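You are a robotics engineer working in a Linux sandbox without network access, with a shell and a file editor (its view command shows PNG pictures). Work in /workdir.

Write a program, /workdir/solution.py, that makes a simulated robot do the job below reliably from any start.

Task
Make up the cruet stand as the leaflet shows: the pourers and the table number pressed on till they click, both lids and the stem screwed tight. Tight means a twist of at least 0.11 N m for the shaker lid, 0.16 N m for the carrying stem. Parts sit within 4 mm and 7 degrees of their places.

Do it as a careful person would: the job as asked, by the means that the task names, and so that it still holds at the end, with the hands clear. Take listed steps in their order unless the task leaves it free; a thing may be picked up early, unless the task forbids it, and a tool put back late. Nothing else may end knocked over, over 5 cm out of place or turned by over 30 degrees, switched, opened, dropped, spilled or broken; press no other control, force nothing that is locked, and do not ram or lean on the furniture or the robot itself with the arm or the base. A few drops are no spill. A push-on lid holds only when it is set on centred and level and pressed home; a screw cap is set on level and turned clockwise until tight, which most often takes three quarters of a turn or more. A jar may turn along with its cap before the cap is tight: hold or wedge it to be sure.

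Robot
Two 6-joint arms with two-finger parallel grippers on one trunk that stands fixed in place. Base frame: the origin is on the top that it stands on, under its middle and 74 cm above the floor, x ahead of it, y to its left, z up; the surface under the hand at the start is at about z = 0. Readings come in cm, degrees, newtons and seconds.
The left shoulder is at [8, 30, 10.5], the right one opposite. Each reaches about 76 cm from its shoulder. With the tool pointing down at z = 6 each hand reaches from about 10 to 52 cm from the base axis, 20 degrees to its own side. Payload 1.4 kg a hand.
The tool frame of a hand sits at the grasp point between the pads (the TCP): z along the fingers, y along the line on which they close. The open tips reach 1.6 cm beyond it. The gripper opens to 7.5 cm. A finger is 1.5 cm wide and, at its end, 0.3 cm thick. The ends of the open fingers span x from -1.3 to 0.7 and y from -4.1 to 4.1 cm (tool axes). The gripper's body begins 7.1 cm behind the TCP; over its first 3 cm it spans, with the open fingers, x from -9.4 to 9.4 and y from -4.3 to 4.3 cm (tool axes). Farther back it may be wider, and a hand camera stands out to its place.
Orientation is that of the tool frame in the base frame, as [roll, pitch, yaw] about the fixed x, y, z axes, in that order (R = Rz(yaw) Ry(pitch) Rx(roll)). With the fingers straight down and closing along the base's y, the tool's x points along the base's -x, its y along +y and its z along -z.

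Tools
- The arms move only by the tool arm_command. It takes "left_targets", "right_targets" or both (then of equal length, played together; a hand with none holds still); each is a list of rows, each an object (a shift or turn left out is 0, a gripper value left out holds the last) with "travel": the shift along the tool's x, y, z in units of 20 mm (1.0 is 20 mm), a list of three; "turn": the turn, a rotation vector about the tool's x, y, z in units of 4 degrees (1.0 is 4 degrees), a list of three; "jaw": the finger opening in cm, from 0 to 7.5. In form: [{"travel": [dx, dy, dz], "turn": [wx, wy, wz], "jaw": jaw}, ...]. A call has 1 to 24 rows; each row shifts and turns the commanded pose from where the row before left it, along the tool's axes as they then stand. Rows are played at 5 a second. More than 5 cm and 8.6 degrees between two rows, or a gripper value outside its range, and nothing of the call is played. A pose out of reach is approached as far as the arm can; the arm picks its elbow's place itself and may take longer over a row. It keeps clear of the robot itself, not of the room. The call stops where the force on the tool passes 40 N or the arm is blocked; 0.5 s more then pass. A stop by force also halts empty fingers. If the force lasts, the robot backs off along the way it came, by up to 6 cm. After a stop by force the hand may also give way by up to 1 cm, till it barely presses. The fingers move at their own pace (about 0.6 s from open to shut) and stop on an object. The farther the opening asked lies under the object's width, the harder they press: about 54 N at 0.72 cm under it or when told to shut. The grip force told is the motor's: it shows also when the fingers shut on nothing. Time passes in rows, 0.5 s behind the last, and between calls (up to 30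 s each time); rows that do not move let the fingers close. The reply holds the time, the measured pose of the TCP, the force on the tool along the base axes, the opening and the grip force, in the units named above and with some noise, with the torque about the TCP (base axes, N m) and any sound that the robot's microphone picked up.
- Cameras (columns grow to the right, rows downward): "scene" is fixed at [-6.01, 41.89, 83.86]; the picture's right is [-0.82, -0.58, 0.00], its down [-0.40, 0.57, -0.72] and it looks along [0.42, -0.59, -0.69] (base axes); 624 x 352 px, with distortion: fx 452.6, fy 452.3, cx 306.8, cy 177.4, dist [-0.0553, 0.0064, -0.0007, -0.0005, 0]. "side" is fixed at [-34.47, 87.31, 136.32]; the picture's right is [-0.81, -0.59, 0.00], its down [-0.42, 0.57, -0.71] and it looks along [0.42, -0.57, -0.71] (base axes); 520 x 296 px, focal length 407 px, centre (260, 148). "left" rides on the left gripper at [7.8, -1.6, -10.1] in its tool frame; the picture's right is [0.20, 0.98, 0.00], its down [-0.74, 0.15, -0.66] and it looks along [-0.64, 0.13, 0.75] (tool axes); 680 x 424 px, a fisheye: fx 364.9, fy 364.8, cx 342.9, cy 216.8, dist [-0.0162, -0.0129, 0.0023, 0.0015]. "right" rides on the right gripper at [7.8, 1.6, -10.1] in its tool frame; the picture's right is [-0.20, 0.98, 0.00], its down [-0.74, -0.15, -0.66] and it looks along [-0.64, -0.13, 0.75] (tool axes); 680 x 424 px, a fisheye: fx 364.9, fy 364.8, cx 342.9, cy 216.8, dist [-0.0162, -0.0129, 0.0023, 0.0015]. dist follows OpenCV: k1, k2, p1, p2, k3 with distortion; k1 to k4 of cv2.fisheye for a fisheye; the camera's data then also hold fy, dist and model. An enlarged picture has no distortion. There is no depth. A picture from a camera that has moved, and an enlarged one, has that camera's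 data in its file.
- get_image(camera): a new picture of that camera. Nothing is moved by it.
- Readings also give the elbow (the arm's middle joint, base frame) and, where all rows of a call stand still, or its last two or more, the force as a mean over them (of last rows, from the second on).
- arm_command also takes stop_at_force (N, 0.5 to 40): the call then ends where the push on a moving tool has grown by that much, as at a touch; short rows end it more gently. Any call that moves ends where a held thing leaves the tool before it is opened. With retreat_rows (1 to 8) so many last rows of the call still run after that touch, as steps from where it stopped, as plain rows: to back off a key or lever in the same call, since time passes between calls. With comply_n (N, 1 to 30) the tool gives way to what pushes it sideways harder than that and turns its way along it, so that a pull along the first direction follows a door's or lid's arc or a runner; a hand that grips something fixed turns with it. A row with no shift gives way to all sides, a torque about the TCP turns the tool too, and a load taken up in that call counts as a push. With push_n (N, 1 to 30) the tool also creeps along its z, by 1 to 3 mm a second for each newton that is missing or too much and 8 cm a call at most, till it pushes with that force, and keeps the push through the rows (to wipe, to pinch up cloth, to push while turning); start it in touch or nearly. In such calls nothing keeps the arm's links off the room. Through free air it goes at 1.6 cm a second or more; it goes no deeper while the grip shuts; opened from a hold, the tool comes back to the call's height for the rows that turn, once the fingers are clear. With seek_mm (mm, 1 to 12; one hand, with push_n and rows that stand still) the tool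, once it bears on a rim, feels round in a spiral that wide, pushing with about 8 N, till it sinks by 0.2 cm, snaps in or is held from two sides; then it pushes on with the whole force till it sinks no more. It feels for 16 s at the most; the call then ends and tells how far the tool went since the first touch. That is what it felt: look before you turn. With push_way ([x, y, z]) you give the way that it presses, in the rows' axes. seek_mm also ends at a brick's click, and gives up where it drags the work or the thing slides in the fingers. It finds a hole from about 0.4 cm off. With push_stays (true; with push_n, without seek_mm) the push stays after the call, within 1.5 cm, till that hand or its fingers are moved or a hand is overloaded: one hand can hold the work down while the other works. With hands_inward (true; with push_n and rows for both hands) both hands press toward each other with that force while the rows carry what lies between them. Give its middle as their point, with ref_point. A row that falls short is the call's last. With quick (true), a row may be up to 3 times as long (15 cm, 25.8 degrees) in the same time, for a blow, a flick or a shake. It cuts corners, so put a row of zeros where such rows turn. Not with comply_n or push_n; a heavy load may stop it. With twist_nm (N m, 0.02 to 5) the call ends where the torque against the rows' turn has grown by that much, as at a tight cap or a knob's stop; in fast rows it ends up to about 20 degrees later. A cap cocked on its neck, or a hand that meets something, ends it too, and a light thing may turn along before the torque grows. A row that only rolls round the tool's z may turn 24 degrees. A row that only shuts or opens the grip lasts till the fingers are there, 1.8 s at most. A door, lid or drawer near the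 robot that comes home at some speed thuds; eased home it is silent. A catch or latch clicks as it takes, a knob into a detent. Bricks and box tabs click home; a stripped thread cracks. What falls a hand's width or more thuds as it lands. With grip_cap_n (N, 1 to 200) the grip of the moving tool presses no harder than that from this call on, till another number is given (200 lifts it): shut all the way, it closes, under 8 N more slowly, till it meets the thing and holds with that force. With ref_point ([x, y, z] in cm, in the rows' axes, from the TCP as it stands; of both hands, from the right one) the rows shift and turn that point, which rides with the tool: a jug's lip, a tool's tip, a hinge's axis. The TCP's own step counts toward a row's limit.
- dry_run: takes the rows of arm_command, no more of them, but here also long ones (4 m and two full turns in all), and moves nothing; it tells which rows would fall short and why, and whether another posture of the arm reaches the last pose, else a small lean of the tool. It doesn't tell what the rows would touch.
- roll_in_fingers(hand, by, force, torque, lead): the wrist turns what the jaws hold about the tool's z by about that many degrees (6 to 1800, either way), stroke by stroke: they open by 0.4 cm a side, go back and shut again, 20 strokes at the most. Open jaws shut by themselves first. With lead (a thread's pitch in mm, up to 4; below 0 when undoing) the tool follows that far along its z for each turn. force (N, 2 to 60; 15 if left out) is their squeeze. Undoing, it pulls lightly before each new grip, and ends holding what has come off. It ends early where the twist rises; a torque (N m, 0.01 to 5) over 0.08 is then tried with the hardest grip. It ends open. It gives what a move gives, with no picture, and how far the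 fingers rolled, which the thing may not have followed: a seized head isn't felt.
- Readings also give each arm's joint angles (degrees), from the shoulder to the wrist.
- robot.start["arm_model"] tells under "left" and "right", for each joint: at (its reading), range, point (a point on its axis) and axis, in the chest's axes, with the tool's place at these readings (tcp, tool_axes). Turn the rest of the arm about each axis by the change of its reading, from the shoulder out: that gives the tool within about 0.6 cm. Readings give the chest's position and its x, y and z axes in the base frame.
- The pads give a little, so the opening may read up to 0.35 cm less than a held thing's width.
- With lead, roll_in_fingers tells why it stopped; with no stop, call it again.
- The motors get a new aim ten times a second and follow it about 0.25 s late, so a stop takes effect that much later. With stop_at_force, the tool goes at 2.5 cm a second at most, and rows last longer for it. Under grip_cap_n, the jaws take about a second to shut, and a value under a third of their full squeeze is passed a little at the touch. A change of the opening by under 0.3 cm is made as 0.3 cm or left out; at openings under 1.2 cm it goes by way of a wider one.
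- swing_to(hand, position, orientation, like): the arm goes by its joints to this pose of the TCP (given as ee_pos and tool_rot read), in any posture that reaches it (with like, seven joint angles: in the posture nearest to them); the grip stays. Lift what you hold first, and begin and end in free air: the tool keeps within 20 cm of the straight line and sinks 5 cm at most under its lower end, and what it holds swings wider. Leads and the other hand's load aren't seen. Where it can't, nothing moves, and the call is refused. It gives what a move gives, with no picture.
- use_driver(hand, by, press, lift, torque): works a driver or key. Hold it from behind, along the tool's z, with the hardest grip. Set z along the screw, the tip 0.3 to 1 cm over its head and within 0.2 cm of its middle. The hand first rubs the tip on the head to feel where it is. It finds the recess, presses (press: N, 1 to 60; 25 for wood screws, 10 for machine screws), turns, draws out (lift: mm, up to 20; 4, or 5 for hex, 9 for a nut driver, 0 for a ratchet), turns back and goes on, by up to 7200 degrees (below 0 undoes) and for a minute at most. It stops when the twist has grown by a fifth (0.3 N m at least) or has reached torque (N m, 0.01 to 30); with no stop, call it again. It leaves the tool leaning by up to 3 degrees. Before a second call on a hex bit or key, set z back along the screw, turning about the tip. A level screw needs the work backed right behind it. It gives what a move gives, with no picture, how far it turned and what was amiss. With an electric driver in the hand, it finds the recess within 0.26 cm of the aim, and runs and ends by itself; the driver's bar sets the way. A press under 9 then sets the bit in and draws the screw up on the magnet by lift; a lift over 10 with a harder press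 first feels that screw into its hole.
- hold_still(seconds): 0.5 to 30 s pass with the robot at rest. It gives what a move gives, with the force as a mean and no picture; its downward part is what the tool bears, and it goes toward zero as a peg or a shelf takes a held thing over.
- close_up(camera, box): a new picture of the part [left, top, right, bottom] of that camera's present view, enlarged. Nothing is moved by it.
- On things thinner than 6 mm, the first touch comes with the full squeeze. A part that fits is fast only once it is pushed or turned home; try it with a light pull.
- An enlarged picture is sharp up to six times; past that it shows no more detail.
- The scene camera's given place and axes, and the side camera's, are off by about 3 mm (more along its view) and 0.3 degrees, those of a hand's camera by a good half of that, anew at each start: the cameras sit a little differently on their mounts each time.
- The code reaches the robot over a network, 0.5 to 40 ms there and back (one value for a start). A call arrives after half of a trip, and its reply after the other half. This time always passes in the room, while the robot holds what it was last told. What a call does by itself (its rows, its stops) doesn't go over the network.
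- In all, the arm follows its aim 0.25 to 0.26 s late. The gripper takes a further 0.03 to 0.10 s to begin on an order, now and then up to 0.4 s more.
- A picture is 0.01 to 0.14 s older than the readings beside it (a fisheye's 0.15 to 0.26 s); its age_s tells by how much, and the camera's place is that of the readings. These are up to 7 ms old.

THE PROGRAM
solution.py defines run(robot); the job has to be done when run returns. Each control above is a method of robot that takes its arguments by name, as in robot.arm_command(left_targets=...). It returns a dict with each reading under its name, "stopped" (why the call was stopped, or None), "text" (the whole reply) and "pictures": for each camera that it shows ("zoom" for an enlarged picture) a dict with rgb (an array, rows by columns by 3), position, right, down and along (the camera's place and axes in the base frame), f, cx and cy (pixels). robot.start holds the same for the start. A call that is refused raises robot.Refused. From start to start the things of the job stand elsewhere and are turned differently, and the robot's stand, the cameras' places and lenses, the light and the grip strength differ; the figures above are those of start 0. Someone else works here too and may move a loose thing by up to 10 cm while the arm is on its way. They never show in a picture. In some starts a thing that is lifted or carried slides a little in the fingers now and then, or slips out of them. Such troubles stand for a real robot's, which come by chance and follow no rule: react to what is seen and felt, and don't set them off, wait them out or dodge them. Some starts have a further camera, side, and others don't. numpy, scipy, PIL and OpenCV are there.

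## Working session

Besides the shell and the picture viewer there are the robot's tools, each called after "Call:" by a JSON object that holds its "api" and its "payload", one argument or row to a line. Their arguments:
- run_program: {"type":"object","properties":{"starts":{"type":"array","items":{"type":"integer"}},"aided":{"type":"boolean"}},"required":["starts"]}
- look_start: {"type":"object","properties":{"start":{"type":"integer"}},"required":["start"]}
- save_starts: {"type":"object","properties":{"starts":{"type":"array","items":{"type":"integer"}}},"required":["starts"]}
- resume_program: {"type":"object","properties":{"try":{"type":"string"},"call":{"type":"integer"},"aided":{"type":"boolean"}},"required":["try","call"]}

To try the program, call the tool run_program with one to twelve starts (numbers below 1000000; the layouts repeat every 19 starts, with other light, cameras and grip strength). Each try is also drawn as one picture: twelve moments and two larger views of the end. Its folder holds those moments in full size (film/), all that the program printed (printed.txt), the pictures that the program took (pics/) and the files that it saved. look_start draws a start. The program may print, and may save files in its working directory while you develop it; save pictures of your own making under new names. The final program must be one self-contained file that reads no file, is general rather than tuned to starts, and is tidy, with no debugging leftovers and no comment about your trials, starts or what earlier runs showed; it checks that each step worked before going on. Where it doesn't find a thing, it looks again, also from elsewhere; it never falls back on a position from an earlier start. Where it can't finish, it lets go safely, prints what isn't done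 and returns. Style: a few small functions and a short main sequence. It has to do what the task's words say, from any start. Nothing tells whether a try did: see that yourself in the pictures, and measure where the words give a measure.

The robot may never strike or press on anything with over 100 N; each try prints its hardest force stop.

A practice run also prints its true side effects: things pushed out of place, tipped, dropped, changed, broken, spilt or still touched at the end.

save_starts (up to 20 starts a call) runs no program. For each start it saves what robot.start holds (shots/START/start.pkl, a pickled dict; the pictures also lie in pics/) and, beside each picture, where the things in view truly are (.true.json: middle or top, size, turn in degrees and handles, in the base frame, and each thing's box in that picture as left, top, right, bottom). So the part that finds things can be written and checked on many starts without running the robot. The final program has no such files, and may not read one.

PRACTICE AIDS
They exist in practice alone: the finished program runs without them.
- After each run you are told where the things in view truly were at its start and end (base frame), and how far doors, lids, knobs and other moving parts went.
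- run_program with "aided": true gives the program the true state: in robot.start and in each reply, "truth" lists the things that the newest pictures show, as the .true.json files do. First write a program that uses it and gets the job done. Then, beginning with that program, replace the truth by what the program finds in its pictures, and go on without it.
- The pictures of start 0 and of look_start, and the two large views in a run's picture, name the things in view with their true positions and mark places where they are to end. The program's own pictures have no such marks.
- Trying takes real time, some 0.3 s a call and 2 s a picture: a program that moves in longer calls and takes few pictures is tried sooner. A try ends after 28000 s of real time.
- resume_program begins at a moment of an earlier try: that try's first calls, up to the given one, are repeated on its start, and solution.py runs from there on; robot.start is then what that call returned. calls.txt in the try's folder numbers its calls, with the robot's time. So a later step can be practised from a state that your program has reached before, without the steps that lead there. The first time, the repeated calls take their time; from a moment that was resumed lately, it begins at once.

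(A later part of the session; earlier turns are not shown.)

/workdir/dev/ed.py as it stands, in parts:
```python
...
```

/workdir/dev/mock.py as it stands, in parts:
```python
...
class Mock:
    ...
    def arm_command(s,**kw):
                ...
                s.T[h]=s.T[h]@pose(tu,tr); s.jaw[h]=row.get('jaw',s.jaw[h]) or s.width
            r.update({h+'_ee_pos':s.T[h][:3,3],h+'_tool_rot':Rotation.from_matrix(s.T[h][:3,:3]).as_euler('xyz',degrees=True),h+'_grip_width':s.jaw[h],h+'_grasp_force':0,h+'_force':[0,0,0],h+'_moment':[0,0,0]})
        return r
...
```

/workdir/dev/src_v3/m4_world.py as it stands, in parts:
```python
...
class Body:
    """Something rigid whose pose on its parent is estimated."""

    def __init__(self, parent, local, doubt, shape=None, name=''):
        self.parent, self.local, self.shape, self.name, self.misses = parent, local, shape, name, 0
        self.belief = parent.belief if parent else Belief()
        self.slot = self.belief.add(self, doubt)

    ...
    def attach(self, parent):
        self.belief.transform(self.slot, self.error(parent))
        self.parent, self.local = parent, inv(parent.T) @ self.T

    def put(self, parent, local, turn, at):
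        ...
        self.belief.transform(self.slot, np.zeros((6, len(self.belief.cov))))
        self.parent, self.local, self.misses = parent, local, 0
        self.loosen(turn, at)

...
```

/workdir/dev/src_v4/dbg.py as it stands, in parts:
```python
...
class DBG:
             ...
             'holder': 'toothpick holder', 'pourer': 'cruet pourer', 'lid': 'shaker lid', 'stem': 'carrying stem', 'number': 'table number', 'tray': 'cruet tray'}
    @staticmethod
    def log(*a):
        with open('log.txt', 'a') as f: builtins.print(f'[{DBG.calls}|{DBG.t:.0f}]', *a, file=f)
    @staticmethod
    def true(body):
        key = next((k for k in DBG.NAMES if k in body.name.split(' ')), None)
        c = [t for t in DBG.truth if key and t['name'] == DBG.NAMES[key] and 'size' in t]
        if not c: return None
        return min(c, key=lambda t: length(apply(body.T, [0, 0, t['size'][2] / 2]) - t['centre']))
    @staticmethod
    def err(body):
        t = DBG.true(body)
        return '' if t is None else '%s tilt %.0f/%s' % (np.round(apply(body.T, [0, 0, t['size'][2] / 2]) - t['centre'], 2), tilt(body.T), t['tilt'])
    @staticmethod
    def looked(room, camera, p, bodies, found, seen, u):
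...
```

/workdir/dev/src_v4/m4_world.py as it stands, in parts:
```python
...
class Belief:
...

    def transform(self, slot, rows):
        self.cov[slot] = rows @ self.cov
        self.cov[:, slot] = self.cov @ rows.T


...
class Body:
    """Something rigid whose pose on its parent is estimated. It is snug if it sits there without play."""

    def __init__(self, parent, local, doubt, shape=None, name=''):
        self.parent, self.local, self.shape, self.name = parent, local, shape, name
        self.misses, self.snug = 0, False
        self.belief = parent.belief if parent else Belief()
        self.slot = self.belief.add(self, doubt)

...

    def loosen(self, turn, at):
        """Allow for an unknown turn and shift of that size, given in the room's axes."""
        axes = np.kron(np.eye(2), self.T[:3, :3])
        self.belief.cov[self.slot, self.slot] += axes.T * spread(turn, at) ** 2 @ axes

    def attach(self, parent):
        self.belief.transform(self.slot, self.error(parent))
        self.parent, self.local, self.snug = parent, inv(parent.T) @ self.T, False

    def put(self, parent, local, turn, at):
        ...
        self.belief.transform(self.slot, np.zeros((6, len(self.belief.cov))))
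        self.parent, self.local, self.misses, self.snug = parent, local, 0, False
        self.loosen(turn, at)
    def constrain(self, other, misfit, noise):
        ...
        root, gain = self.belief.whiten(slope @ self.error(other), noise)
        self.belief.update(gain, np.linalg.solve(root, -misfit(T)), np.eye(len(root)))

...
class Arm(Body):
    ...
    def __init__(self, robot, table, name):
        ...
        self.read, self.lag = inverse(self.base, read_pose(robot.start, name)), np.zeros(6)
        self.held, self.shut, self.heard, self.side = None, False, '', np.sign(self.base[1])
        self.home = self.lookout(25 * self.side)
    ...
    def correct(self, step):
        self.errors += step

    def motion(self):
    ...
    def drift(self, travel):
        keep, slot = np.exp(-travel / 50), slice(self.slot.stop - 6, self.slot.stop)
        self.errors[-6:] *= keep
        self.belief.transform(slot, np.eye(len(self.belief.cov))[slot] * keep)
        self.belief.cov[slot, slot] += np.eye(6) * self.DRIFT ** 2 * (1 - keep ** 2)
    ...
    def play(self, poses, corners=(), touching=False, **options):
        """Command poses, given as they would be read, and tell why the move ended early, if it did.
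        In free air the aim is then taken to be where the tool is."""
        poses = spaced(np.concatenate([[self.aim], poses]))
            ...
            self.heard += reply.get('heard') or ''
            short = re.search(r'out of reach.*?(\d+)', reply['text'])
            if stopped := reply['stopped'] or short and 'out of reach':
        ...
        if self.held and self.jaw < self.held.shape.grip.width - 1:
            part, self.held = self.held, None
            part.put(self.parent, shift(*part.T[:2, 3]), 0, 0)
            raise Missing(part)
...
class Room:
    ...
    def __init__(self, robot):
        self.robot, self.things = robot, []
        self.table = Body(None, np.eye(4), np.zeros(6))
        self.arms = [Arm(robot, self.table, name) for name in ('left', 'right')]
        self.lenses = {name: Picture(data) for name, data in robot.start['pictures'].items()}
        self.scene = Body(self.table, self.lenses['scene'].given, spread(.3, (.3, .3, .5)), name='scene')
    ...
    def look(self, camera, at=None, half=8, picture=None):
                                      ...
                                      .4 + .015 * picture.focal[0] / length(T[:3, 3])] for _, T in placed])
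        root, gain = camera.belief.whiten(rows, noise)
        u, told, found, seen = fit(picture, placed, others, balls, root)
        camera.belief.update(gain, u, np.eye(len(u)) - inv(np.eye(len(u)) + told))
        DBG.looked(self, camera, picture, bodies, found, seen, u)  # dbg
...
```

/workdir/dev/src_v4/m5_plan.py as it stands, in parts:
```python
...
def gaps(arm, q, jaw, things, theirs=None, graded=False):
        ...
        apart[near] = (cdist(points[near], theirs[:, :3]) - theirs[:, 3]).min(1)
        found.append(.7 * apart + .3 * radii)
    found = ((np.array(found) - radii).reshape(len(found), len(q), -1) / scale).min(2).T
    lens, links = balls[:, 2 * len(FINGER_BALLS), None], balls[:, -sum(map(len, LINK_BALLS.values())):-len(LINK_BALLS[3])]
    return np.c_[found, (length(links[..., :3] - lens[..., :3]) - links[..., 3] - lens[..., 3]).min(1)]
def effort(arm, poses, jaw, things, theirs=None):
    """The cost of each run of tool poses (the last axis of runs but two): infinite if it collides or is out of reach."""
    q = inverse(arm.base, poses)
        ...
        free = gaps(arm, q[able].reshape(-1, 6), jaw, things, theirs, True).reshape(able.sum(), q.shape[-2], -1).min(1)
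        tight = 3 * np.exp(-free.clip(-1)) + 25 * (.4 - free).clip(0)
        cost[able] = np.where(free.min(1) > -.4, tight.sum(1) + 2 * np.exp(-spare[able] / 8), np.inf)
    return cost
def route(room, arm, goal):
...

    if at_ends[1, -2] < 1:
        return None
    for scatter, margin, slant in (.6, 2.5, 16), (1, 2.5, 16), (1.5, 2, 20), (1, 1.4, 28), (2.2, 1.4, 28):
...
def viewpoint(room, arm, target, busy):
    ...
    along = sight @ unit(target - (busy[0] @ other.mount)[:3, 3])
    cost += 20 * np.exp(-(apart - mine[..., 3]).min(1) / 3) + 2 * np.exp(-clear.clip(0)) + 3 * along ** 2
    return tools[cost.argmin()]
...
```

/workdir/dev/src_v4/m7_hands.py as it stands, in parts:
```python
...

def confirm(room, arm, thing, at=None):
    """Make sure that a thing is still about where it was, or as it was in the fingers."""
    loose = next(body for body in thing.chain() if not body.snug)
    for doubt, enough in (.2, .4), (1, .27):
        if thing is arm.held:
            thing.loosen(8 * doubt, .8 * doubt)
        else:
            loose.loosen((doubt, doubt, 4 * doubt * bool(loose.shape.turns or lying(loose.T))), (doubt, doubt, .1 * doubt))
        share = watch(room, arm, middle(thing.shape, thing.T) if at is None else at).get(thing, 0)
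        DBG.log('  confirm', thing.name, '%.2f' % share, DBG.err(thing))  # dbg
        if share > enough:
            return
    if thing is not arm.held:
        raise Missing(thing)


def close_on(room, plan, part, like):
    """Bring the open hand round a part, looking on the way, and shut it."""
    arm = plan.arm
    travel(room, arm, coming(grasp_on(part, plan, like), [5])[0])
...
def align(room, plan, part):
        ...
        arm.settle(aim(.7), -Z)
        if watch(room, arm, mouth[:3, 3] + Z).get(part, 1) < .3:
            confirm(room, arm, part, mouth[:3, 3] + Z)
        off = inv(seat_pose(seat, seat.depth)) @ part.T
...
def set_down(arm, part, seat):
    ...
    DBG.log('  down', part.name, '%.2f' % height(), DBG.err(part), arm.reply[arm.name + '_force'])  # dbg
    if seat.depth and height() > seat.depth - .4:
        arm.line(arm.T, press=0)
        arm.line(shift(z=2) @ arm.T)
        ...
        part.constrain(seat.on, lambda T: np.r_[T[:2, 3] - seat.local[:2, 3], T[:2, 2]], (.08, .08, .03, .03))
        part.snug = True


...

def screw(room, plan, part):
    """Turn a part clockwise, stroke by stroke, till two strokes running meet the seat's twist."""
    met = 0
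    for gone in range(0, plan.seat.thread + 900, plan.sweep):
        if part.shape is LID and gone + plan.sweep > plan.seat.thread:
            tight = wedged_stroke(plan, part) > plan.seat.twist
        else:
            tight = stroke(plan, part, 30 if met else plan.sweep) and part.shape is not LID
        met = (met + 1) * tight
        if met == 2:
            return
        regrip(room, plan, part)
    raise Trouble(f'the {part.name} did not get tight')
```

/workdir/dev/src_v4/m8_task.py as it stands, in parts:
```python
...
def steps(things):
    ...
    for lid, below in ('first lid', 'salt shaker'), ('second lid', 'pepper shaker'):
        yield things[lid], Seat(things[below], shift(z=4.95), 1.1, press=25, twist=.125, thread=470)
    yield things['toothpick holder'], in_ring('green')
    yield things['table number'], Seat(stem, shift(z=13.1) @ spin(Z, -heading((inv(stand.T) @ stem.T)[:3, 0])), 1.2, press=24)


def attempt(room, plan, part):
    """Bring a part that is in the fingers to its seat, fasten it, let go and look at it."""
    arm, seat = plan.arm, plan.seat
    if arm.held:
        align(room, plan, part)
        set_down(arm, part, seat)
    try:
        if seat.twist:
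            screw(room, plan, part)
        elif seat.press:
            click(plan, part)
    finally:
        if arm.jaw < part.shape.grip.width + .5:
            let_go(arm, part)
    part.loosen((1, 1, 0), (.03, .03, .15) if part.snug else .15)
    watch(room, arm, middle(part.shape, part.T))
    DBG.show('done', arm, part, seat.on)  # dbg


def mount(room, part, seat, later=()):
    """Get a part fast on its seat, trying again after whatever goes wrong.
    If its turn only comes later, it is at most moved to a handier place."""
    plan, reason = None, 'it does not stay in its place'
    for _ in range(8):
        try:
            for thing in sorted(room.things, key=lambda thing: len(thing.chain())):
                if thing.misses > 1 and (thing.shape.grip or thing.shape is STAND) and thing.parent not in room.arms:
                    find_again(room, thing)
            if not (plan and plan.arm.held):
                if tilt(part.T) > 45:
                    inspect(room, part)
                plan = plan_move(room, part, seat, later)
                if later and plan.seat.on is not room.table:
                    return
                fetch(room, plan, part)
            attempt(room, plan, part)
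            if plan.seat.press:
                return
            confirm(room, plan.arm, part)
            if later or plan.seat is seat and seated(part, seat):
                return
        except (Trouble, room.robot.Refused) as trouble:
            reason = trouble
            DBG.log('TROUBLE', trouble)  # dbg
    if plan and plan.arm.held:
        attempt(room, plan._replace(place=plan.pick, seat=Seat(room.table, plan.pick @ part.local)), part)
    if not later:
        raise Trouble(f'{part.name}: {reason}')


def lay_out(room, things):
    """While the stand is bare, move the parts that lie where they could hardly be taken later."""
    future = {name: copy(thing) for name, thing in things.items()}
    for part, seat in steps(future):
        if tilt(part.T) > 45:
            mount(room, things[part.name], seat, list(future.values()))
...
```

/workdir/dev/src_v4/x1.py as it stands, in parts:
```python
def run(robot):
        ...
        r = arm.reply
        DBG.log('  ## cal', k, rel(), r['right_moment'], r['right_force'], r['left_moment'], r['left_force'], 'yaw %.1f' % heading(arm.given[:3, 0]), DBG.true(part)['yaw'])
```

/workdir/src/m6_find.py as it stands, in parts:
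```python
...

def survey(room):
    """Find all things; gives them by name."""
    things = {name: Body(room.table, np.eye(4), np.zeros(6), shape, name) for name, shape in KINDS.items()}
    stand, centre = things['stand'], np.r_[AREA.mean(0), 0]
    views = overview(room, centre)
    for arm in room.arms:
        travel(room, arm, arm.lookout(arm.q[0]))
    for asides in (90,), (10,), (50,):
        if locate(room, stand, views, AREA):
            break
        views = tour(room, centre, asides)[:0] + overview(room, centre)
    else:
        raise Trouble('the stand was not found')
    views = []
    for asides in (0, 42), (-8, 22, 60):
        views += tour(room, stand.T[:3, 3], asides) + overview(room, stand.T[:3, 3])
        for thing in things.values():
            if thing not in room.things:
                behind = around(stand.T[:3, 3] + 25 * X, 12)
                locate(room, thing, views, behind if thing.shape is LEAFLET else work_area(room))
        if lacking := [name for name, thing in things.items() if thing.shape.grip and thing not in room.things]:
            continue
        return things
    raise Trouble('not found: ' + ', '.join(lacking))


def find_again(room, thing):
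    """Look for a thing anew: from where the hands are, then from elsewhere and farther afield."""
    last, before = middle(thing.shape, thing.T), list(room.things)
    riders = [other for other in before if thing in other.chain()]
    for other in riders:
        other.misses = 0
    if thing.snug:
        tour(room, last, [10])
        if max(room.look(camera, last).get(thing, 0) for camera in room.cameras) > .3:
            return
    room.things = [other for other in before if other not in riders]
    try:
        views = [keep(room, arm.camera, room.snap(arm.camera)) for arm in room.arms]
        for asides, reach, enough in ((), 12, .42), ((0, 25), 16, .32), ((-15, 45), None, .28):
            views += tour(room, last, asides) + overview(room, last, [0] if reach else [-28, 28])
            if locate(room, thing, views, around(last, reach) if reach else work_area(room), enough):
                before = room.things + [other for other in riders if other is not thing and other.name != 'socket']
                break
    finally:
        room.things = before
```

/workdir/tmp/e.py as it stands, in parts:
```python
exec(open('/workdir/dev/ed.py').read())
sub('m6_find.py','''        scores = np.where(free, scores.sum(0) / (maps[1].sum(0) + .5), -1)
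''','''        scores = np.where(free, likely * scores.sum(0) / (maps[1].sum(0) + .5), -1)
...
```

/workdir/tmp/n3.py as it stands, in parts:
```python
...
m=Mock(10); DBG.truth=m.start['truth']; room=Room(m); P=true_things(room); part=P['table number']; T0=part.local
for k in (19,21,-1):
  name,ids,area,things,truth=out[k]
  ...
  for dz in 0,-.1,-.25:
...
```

View /tmp/m.jpg

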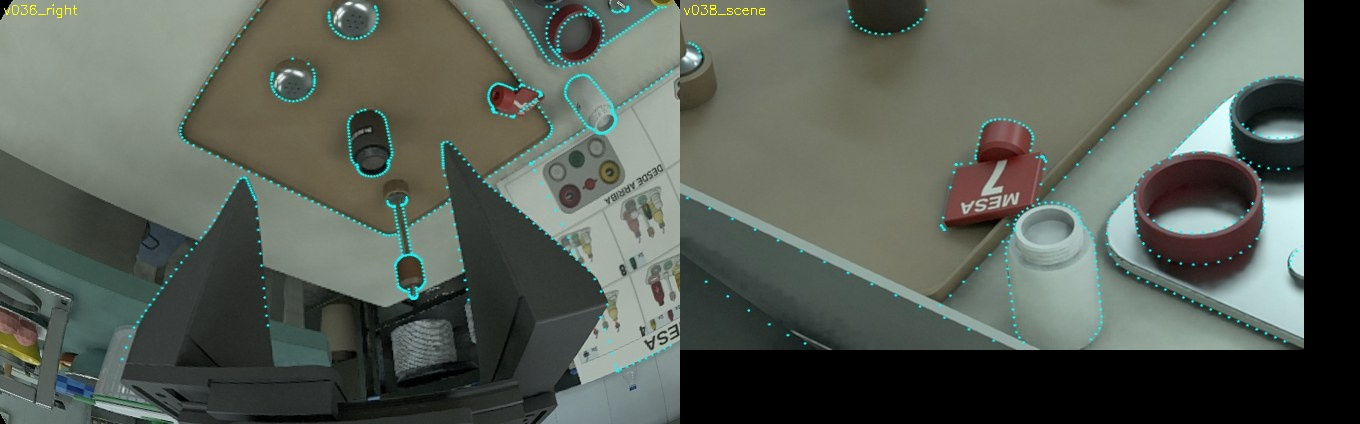

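```bash
cd /workdir; cat > /tmp/e1.py <<'E'
exec(open('/workdir/dev/ed.py').read())
# ---- belief snapshots, loosen about a pose, no snug flag
sub('m4_world.py',
'''    def transform(self, slot, rows):
''','''    def state(self):
        return self.cov.copy(), [dict(vars(body)) for body in self.bodies]

    def restore(self, state):
        self.cov = state[0].copy()
        for body, values in zip(self.bodies, state[1]):
            vars(body).update(values)

    def transform(self, slot, rows):
''',
'"""Something rigid whose pose on its parent is estimated. It is snug if it sits there without play."""','"""Something rigid whose pose on its parent is estimated."""',
'''        self.parent, self.local, self.shape, self.name = parent, local, shape, name
        self.misses, self.snug = 0, False
''','''        self.parent, self.local, self.shape, self.name, self.misses = parent, local, shape, name, 0
''',
'''    def loosen(self, turn, at):
        """Allow for an unknown turn and shift of that size, given in the room's axes."""
        axes = np.kron(np.eye(2), self.T[:3, :3])
        self.belief.cov[self.slot, self.slot] += axes.T * spread(turn, at) ** 2 @ axes
''','''    def loosen(self, turn, at, about=None):
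        """Allow for an unknown turn and shift of that size, in the room's axes or about some pose."""
        axes = adjoint(inv(self.T) @ (shift(*self.T[:3, 3]) if about is None else about))
        self.belief.cov[self.slot, self.slot] += axes * spread(turn, at) ** 2 @ axes.T
''',
"self.parent, self.local, self.snug = parent, inv(parent.T) @ self.T, False","self.parent, self.local = parent, inv(parent.T) @ self.T",
"self.parent, self.local, self.misses, self.snug = parent, local, 0, False","self.parent, self.local, self.misses = parent, local, 0",
"        self.errors += step\n","        self.errors = self.errors + step\n",
"        self.errors[-6:] *= keep\n","        self.errors = np.r_[self.errors[:-6], keep * self.errors[-6:]]\n",
"self.held, self.shut, self.heard, self.side = None, False, '', np.sign(self.base[1])",
"self.held, self.shut, self.heard, self.shy, self.side = None, False, '', 0, np.sign(self.base[1])",
'''        In free air the aim is then taken to be where the tool is."""''',
'''        In free air the aim is then taken to be where the tool is. An arm that has met the other grows shy of it."""''',
'''            short = re.search(''','''            self.shy = min(self.shy + 1.5 * ('meet the other arm' in reply['text']), 6)
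            short = re.search(''',
"            part, self.held = self.held, None\n","            part, self.held, self.shut = self.held, None, False\n",
'''        self.table = Body(None, np.eye(4), np.zeros(6))
''','''        self.table = Body(None, np.eye(4), np.zeros(6))
        self.belief = self.table.belief
''',
"root, gain = camera.belief.whiten(rows, noise)","root, gain = self.belief.whiten(rows, noise)",
"camera.belief.update(gain","self.belief.update(gain",
)
sub('m5_plan.py',
'''        found.append(.7 * apart + .3 * radii)
    found = ((np.array(found) - radii).reshape(len(found), len(q), -1) / scale).min(2).T
''','''        found.append(.7 * (apart - arm.shy) + .3 * radii)
    found = (np.array(found) - radii).reshape(len(found), len(q), -1)
    found = np.where(found > 0, found / scale, found).min(2).T
''',
'''infinite if it collides or is out of reach."""''','''high if it grazes something,
    infinite if it collides or is out of reach."""''',
"tight = 3 * np.exp(-free.clip(-1)) + 25 * (.4 - free).clip(0)","tight = 3 * np.exp(-free.clip(0)) + 25 * (.4 - free).clip(0) + 130 * (-free).clip(0)",
"free.min(1) > -.4,","free.min(1) > -.5,",
"    if at_ends[1, -2] < 1:\n","    if at_ends[1, -2] < 2:\n",
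"20 * np.exp(-(apart - mine[..., 3]).min(1) / 3)","20 * np.exp((other.shy - (apart - mine[..., 3]).min(1)) / 3)",
)
sub('m6_find.py',"    if thing.snug:\n","    if thing.parent in room.things:\n")
func('m7_hands.py','watch','''
def pictures(room, arm, at):
    """A point as seen by the working hand, the other hand and the fixed camera."""
    views = (arm.camera, None), (room.other(arm).camera, at), (room.scene, at)
    return [(camera, picture) for camera, point in views if (picture := room.snap(camera, point))]


def watch(room, thing, shots):
    """Correct the belief by pictures. Gives how much of a thing each of them shows."""
    looks = [room.look(camera, picture=picture) for camera, picture in shots]
    return [look[thing] for look in looks if thing in look] or [0]


def unsettle(room, thing, doubt):
    """Allow for a thing having slid in the fingers or on the table."""
    if thing.parent in room.things:
        thing.loosen(0, (.03, .03, 0))
        unsettle(room, thing.parent, doubt)
    elif thing.parent in room.arms:
        thing.loosen(doubt * np.array([.7, 7, 3 * bool(thing.shape.turns)]), doubt * np.array([.6, .05, .6]), thing.parent.T)
    elif lying(thing.T):
        thing.loosen((doubt, doubt, 4 * doubt), (doubt, doubt, .1 * doubt))
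    else:
        thing.loosen((0, 0, 4 * doubt * bool(thing.shape.turns)), (doubt, doubt, 0))
''')
func('m7_hands.py','confirm','''
def confirm(room, arm, thing, at=None):
    """Make sure that a thing is still about where it was, or as it was in the fingers.
    That it has moved is believed only where this explains the pictures clearly better."""
    shots = pictures(room, arm, middle(thing.shape, thing.T) if at is None else at)
    before, trials = room.belief.state(), []
    for doubt, order in (.2, shots), (1, shots), (1, shots[::-1]):
        room.belief.restore(before)
        unsettle(room, thing, doubt)
        shares = watch(room, thing, order)
        trials.append((np.mean(shares) - .07 * doubt, max(shares), room.belief.state()))
        DBG.log('  confirm', thing.name, doubt, np.round(shares, 2), DBG.err(thing))  # dbg
        if min(shares) > .3 and np.mean(shares) > .38:
            break
    _, best, after = max(trials, key=score)
    room.belief.restore(after if best > .27 else before)
    if best <= .27 and thing is not arm.held:
        raise Missing(thing)
''')
sub('m7_hands.py',
"        if watch(room, arm, mouth[:3, 3] + Z).get(part, 1) < .3:\n","        if max(watch(room, part, pictures(room, arm, mouth[:3, 3] + Z))) < .3:\n",
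"    if seat.depth and height() > seat.depth - .4:\n","    if seat.depth and height() > seat.depth / 2 + .27:\n",
'''        part.snug = True
''','')
func('m7_hands.py','screw','''
def screw(room, plan, part):
    """Turn a part clockwise, stroke by stroke, till it has met the seat's twist again and again."""
    met = 0
    for gone in range(0, plan.seat.thread + 720, plan.sweep):
        if part.shape is not LID:
            met = (met + .5) * stroke(plan, part, 30 if met else plan.sweep)
        elif gone + plan.sweep > plan.seat.thread - 40:
            met += min(plan.sweep, 45) / 75 * (wedged_stroke(plan, part) > plan.seat.twist)
        else:
            stroke(plan, part, plan.sweep)
        if met >= 1:
            return
        regrip(room, plan, part)
    raise Trouble(f'the {part.name} did not get tight')
''')
sub('m8_task.py',
"press=25, twist=.125, thread=470","press=25, twist=.11, thread=540",
"shift(z=13.1) @ spin(Z, -heading((inv(stand.T) @ stem.T)[:3, 0]))","shift(z=13.1)",
'''    part.loosen((1, 1, 0), (.03, .03, .15) if part.snug else .15)
    watch(room, arm, middle(part.shape, part.T))
''','''    if not seat.press:
        part.loosen((1.5, 1.5, 0), .2)
        confirm(room, arm, part)
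''',
'''            if plan.seat.press:
                return
            confirm(room, plan.arm, part)
            if later or plan.seat is seat and seated(part, seat):
                return
''','''            if later:
                return
            if plan.seat is seat and (seat.press or seated(part, seat)):
                return part.put(seat.on, seat.local, .2, (.02, .02, .03) if seat.press else (.09, .09, .02))
''',
'''    plan, reason = None, 'it does not stay in its place'
''','''    plan, reason = None, 'it does not stay in its place'
    for arm in room.arms:
        arm.shy = 0
''')
E
python3 /tmp/e1.py; ./build.sh; grep -n "watch(\|snug" src/*.py; cd tmp; sed -i 's/for roll in 0,6,-6/for roll in 0,15,22,-15,-22/; s/for k in (19,21,-1)/for k in (19,)/; s/for dz in 0,-.1,-.25/for dz in 0,-.25/' n3.py; python3 n3.py
```

```text
src/m7_hands.py:27:def watch(room, thing, shots):
src/m7_hands.py:54:        shares = watch(room, thing, order)
src/m7_hands.py:155:        if max(watch(room, part, pictures(room, arm, mouth[:3, 3] + Z))) < .3:
table number [ 35.93 -50.06   0.17] 0.6696799718513677
0 0 [(90, 25), (100, 4), (110, 3), (120, 3), (130, 3), (140, 12)]
0 15 [(105, 109), (115, 125), (125, 144), (135, 143), (145, 261)]
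0 22 [(110, 204), (120, 208), (130, 220), (140, 253)]
0 -15 [(95, 134), (105, 8), (115, 7), (125, 12), (135, 19)]
0 -22 [(95, 90), (105, 76), (115, 90), (125, 102), (135, 114)]
-0.25 0 [(90, 86), (100, 6), (110, 5), (120, 5), (130, 6), (140, 24)]
-0.25 15 [(105, 167), (115, 179), (125, 203), (135, 200), (145, 363)]
-0.25 22 [(110, 305), (120, 310)]
-0.25 -15 [(100, 48), (110, 50), (120, 64), (130, 76), (140, 213)]
-0.25 -22 [(95, 222), (105, 153), (115, 167), (125, 180)]
```

```bash
cd /workdir; cat > /tmp/e2.py <<'E'
exec(open('/workdir/dev/ed.py').read())
func('m6_find.py','survey','''
def survey(room):
    """Look for all things; gives them by name. One that does not show is looked for again when it is needed."""
    centre = np.r_[AREA.mean(0), 0]
    things = {name: Body(room.table, shift(*centre), np.zeros(6), shape, name) for name, shape in KINDS.items()}
    stand, views = things['stand'], overview(room, centre)
    for arm in room.arms:
        travel(room, arm, arm.lookout(arm.q[0]))
    for asides in (90,), (10,), (50,):
        if locate(room, stand, views, AREA):
            break
        tour(room, centre, asides)
        views = overview(room, centre)
    else:
        raise Trouble('the stand was not found')
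    views = []
    for asides in (0, 42), (-8, 22, 60):
        views += tour(room, stand.T[:3, 3], asides) + overview(room, stand.T[:3, 3])
        for thing in things.values():
            if thing not in room.things:
                behind = around(stand.T[:3, 3] + 25 * X, 12)
                locate(room, thing, views, behind if thing.shape is LEAFLET else work_area(room))
        if all(thing in room.things for thing in things.values() if thing.shape.grip):
            break
    return things
''')
func('m6_find.py','find_again','''
def find_again(room, thing):
    """Look for a thing anew: from where the hands are, then from elsewhere and farther afield.
    If what it stood on is gone as well, that is looked for."""
    last, before = middle(thing.shape, thing.T), list(room.things)
    if thing.parent in room.things:
        tour(room, last, [10])
        looks, thing.misses = [room.look(camera, last) for camera in room.cameras], 0
        lost = [body for body in thing.chain()[:-1] if max(look.get(body, 0) for look in looks) < .3]
        if thing not in lost:
            return
        thing = lost[-1]
    riders = [other for other in before if thing in other.chain()]
    room.things = [other for other in before if other not in riders]
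    try:
        views = [keep(room, arm.camera, room.snap(arm.camera)) for arm in room.arms]
        for asides, reach, enough in ((), 12, .42), ((0, 25), 16, .32), ((-15, 45), None, .26):
            views += tour(room, last, asides) + overview(room, last, [0] if reach else [-28, 28])
            if locate(room, thing, views, around(last, reach) if reach else work_area(room), enough):
                before = room.things + [other for other in riders if other is not thing and other.name != 'socket']
                break
    finally:
        room.things = before
        for other in riders:
            other.misses = 0
''')
func('m8_task.py','attempt','''
def attempt(room, plan, part):
    """Bring a part that is in the fingers to its seat, fasten it and let go. Tells whether it sits there."""
    arm, seat = plan.arm, plan.seat
    if arm.held:
        align(room, plan, part)
        set_down(arm, part, seat)
    try:
        if seat.twist:
            screw(room, plan, part)
        elif seat.press:
            click(plan, part)
    finally:
        if arm.jaw < part.shape.grip.width + .5:
            let_go(arm, part)
    if not seat.press:
        part.loosen((1, 1, 0), .15)
        confirm(room, arm, part)
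    DBG.show('done', arm, part, seat.on)  # dbg
    return seated(part, seat, 2 if seat.press else 1)


def take_stock(room, part):
    """Look for whatever has gone missing, and for a part that has not shown yet."""
    for thing in sorted(room.things, key=lambda thing: len(thing.chain())):
        if thing.misses > 1 and (thing.shape.grip or thing.shape is STAND) and thing.parent not in room.arms:
            find_again(room, thing)
    if part not in room.things:
        find_again(room, part)
    if part not in room.things:
        raise Trouble('it was not found')
''')
func('m8_task.py','mount','''
def mount(room, part, seat, later=()):
    """Get a part fast on its seat, trying again after whatever goes wrong. Gives the reason if it can't be done.
    If its turn only comes later, it is at most moved to a handier place."""
    plan, reason = None, 'it does not stay in its place'
    for arm in room.arms:
        arm.shy = 0
    for _ in range(3 if later else 9):
        try:
            take_stock(room, part)
            if not (plan and plan.arm.held):
                if tilt(part.T) > 45:
                    inspect(room, part)
                plan = plan_move(room, part, seat, later)
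                if later and (plan.seat.on is not room.table or plan.cost > 70):
                    return None
                fetch(room, plan, part)
            if attempt(room, plan, part) and plan.seat is seat:
                return part.put(seat.on, seat.local, .2, (.02, .02, .03) if seat.press else (.09, .09, .02))
            if later:
                return None
        except (Trouble, room.robot.Refused) as trouble:
            reason = str(trouble)
            DBG.trouble(room, trouble)  # dbg
    if plan and plan.arm.held:
        put_back(room, plan, part)
    return reason


def put_back(room, plan, part):
    """Lay a part that is still in the fingers down where it was taken from."""
    for _ in range(3):
        if plan.arm.held:
            with suppress(Trouble, room.robot.Refused):
                attempt(room, plan._replace(place=plan.pick, seat=Seat(room.table, plan.pick @ part.local)), part)
''')
func('m8_task.py','run','''
def make_up(room):
    """Do the leaflet's steps, and tell of each that can't be done."""
    things = survey(room)
    lay_out(room, things)
    for part, seat in steps(things):
        if any(arm.held for arm in room.arms):
            reason = 'a hand is not free'
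        elif things['stand'] not in seat.on.chain():
            reason = f'the {seat.on.name} is not on the stand'
        else:
            reason = mount(room, part, seat)
        if reason:
            print(f'Not done: the {part.name} ({reason})')
    DBG.things = things  # dbg


def run(robot):
    robot = DBG.wrap(robot)  # dbg
    room = Room(robot)
    try:
        make_up(room)
    except (Trouble, robot.Refused) as trouble:
        print(f'Not done: the whole cruet stand ({trouble})')
    for arm in room.arms:
        with suppress(Trouble, robot.Refused):
            travel(room, arm, arm.home)
    DBG.final(room)  # dbg
''')
sub('dbg.py','''    @staticmethod
    def wrap(robot):''','''    @staticmethod
    def trouble(room, trouble):
        DBG.log('TROUBLE', trouble)
        with open('troubles.pkl', 'ab') as f: pickle.dump((DBG.calls, str(trouble), [(t.name, t.T, t.parent.name) for t in room.things], [(a.q, a.jaw) for a in room.arms], DBG.truth), f)
    @staticmethod
    def final(room):
        things = DBG.things
        room.snap(room.scene, things['stand'].T[:3, 3] + 6 * Z, 16)
        for camera in room.cameras: room.snap(camera)
        S = DBG.true(things['stand'])
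        if S: DBG.log('FINAL', S['centre'], S['yaw'], *['\\n   %s %s' % (p.name, (t := DBG.true(p)) and (apply(inv(shift(*S['centre'][:2]) @ spin(Z, S['yaw'] + 90)), t['centre']).round(1), t['yaw'] - S['yaw'], t['tilt'])) for p, _ in steps(things)])
    @staticmethod
    def wrap(robot):''')
E
python3 /tmp/e2.py; ./build.sh; cat tmp/t.py; grep -h '## done' runs/019_*/log.txt | cut -c1-230 | sed -n '1p;4p;8p;9p;11p;12p;19p;20p'
```

```text
import sys
exec(open('../solution.py').read()); exec(open('../dev/mock.py').read())
Room.snap=lambda *a,**k:None
confirm=find_again=lambda *a:None
_s=shut
def shut(arm,part,tool): m.width=part.shape.grip.width; _s(arm,part,tool)
_l=Arm.line
Arm.line=lambda s,*a,**k:_l(s,*a,**{**k,**({'press':0} if 'press' in k else {})})
_r=route
def route(room,arm,goal):
    t=time.time(); p=_r(room,arm,goal)
    if p is None or time.time()-t>8: print('[route',arm.name,p if p is None else len(p),'%.0fs]'%(time.time()-t),end=' ')
    if p is None and time.time()-t>3:
        ends=np.array([arm.q,inverse(arm.base,goal)]); g=gaps(arm,ends,arm.jaw,room.things,room.other(arm)); names=['tab']+[t.name for t in room.things if t is not arm.held]+['other','self']
        print(ends.round(),[[(n,round(x,1)) for n,x in zip(names,r.tolist()) if x<2.5] for r in g],arm.held and tilt(forward(arm.base,ends)[-1]@arm.held.local))
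        for x in np.linspace(*ends,12): print(x.round(),[(n,round(v,1)) for n,v in zip(names,gaps(arm,x[None],arm.jaw,room.things,room.other(arm))[0].tolist()) if v<2.5],forward(arm.base,x)[-1][:3,3].round())
        raise SystemExit
    return p
def log(*a):
    if a[0]=='PLAN': print(a[1][:6],a[2],a[3][0]+str(a[4]),a[5] or '','' if a[6] else a[8][:2].round(),end='; ',flush=True)
    if a[0]=='TROUBLE': print('TROUBLE',a[1],end='; ')
DBG.log=log
for n in sys.argv[1:]:
    n,axis=map(int,(n+':0').split(':')[:2])
    def survey(room):
        P=true_things(room,axis)
        for arm in room.arms: travel(room,arm,arm.lookout(arm.q[0]))
        return P
    print('\n==',n,axis,end=' '); t=time.time(); m=Mock(n)
    try: run(m)
    except Trouble as e: print('FAILED',e)
    print('%ds rows %d'%(time.time()-t,m.rows))
[58|152]   ## done [-0.7, 0.4, -0.9] [0.0, -0.05, 0.04] z 7.73 4.21 [19.4, -13.4, 1.2] -93 90 | [ 0.16 -0.15 -0.36] tilt 91/90
[305|524]   ## done [1.5, -2.1, 1.2] [-0.02, -0.01, 0.01] z 14.35 6.53 [40.9, -16.2, 6.2] -107 0 | [38.0, -22.5, 1.3] -90 0 | [ 0.33  0.49 -0.05] tilt 1/0
[525|790]   ## done [0.9, -0.2, -1.4] [0.04, -0.01, 0.02] z 9.00 5.49 [34.1, -16.4, 3.9] -101 0 | [38.0, -22.5, 1.3] -90 0 | [ 0.55  0.51 -0.02] tilt 1/0
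[644|894]   ## done [0.1, -1.0, 0.4] [0.01, -0.02, 0.0] z 8.61 5.49 [34.4, -28.7, 3.9] -38 0 | [38.0, -22.5, 1.3] -90 0 | [ 0.79  0.79 -0.1 ] tilt 3/0
[1001|1413]   ## done [0.1, -1.3, -2.1] [0.01, -0.08, 0.04] z 11.48 5.54 [34.3, -28.6, 6.9] 12 0 | [34.3, -28.6, 3.9] 127 0 | [ 0.84  0.58 -0.05] tilt 1/0
[1074|1512]   ## done [0.1, -0.2, -0.8] [-0.01, 0.01, 0.03] z 8.49 4.86 [34.0, -22.4, 4.2] -127 0 | [38.0, -22.5, 1.3] -90 0 | [0.75 0.59 0.09] tilt 1/0
[423|680]   ## done [-0.5, -0.4, -0.6] [0.0, -0.01, -0.01] z 17.07 4.23 [41.1, -8.6, 13.0] -167 0 | [41.1, -8.6, 6.2] 78 0 | [ 0.33 -0.49 -0.01] tilt 1/0
[466|744]   ## done [0.5, 0.3, -1.0] [0.04, 0.01, -0.01] z 9.93 5.45 [34.3, 3.6, 3.9] -169 0 | [38.0, -2.5, 1.3] -90 0 | [ 0.45 -0.25  0.04] tilt 0/0
```

```bash
cd /workdir; cat > /tmp/e3.py <<'E'
exec(open('/workdir/dev/ed.py').read())
sub('m8_task.py',"    return seated(part, seat, 2 if seat.press else 1)\n","    return seated(part, seat, 2) if seat.twist else bool(seat.press) or seated(part, seat)\n")
E
python3 /tmp/e3.py; ./build.sh; cd tmp; export OMP_NUM_THREADS=1 OPENBLAS_NUM_THREADS=1; sed -i "s/'left_moment'/'left_moment'/; s/h+'_moment':\[0,0,0\]/h+'_moment':[0,0,.2]/" ../dev/mock.py; (timeout 550 python3 t.py 1 > t1.txt 2>&1 &  timeout 550 python3 t.py 2 > t2.txt 2>&1; wait); cat t1.txt t2.txt | cut -c1-1500
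```

```text
== 1 0 second 12.7 r110  [ 23. -28.]; table  19.2 r-80  [ 22. -23.]; stem 4.4 r40 120 ; TROUBLE the stem did not get tight; stem 4.1 r30 135 ; TROUBLE the stem did not get tight; stem 4.1 r30 135 ; TROUBLE the stem did not get tight; stem 4.1 r30 135 ; TROUBLE the stem did not get tight; stem 4.1 r30 135 ; TROUBLE the stem did not get tight; stem 4.1 r30 135 ; TROUBLE the stem did not get tight; stem 4.1 r30 135 ; TROUBLE the stem did not get tight; stem 4.1 r30 135 ; TROUBLE the stem did not get tight; stem 4.1 r30 135 ; TROUBLE the stem did not get tight; Not done: the stem (the stem did not get tight)
oil cr 2.2 l45  ; [route left None 0s] vinega 4.3 r-20  ; [route right None 0s] first  2.6 r25  ; [route right None 0s] second 7.9 r75  ; salt s 2.5 r40  ; pepper 2.8 r40  ; first  12.0 r40 75 ; second 13.2 r35 75 ; toothp 5.4 r40  ; [route right None 0s] [route right None 0s] table  12.2 r75  ; 55s rows 11970

== 2 0 stem 4.4 r40 120 ; TROUBLE the stem did not get tight; stem 4.1 r30 135 ; TROUBLE the stem did not get tight; stem 4.1 r30 135 ; TROUBLE the stem did not get tight; stem 4.1 r30 135 ; TROUBLE the stem did not get tight; stem 4.1 r30 135 ; TROUBLE the stem did not get tight; stem 4.1 r30 135 ; TROUBLE the stem did not get tight; stem 4.1 r30 135 ; TROUBLE the stem did not get tight; stem 4.1 r30 135 ; TROUBLE the stem did not get tight; stem 4.1 r30 135 ; TROUBLE the stem did not get tight; Not done: the stem (the stem did not get tight)
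oil cr 3.5 l45  ; [route left None 0s] vinega 4.8 r50  ; [route right None 0s] [route right 3 9s] first  2.8 r30  ; [route right None 0s] second 2.3 r20  ; salt s 2.5 r40  ; [route right None 0s] pepper 2.7 r40  ; first  12.0 r40 75 ; second 13.2 r35 75 ; toothp 4.9 r45  ; table  22.3 r105  [ 24. -24.]; table  12.1 r75  ; 61s rows 11838
```

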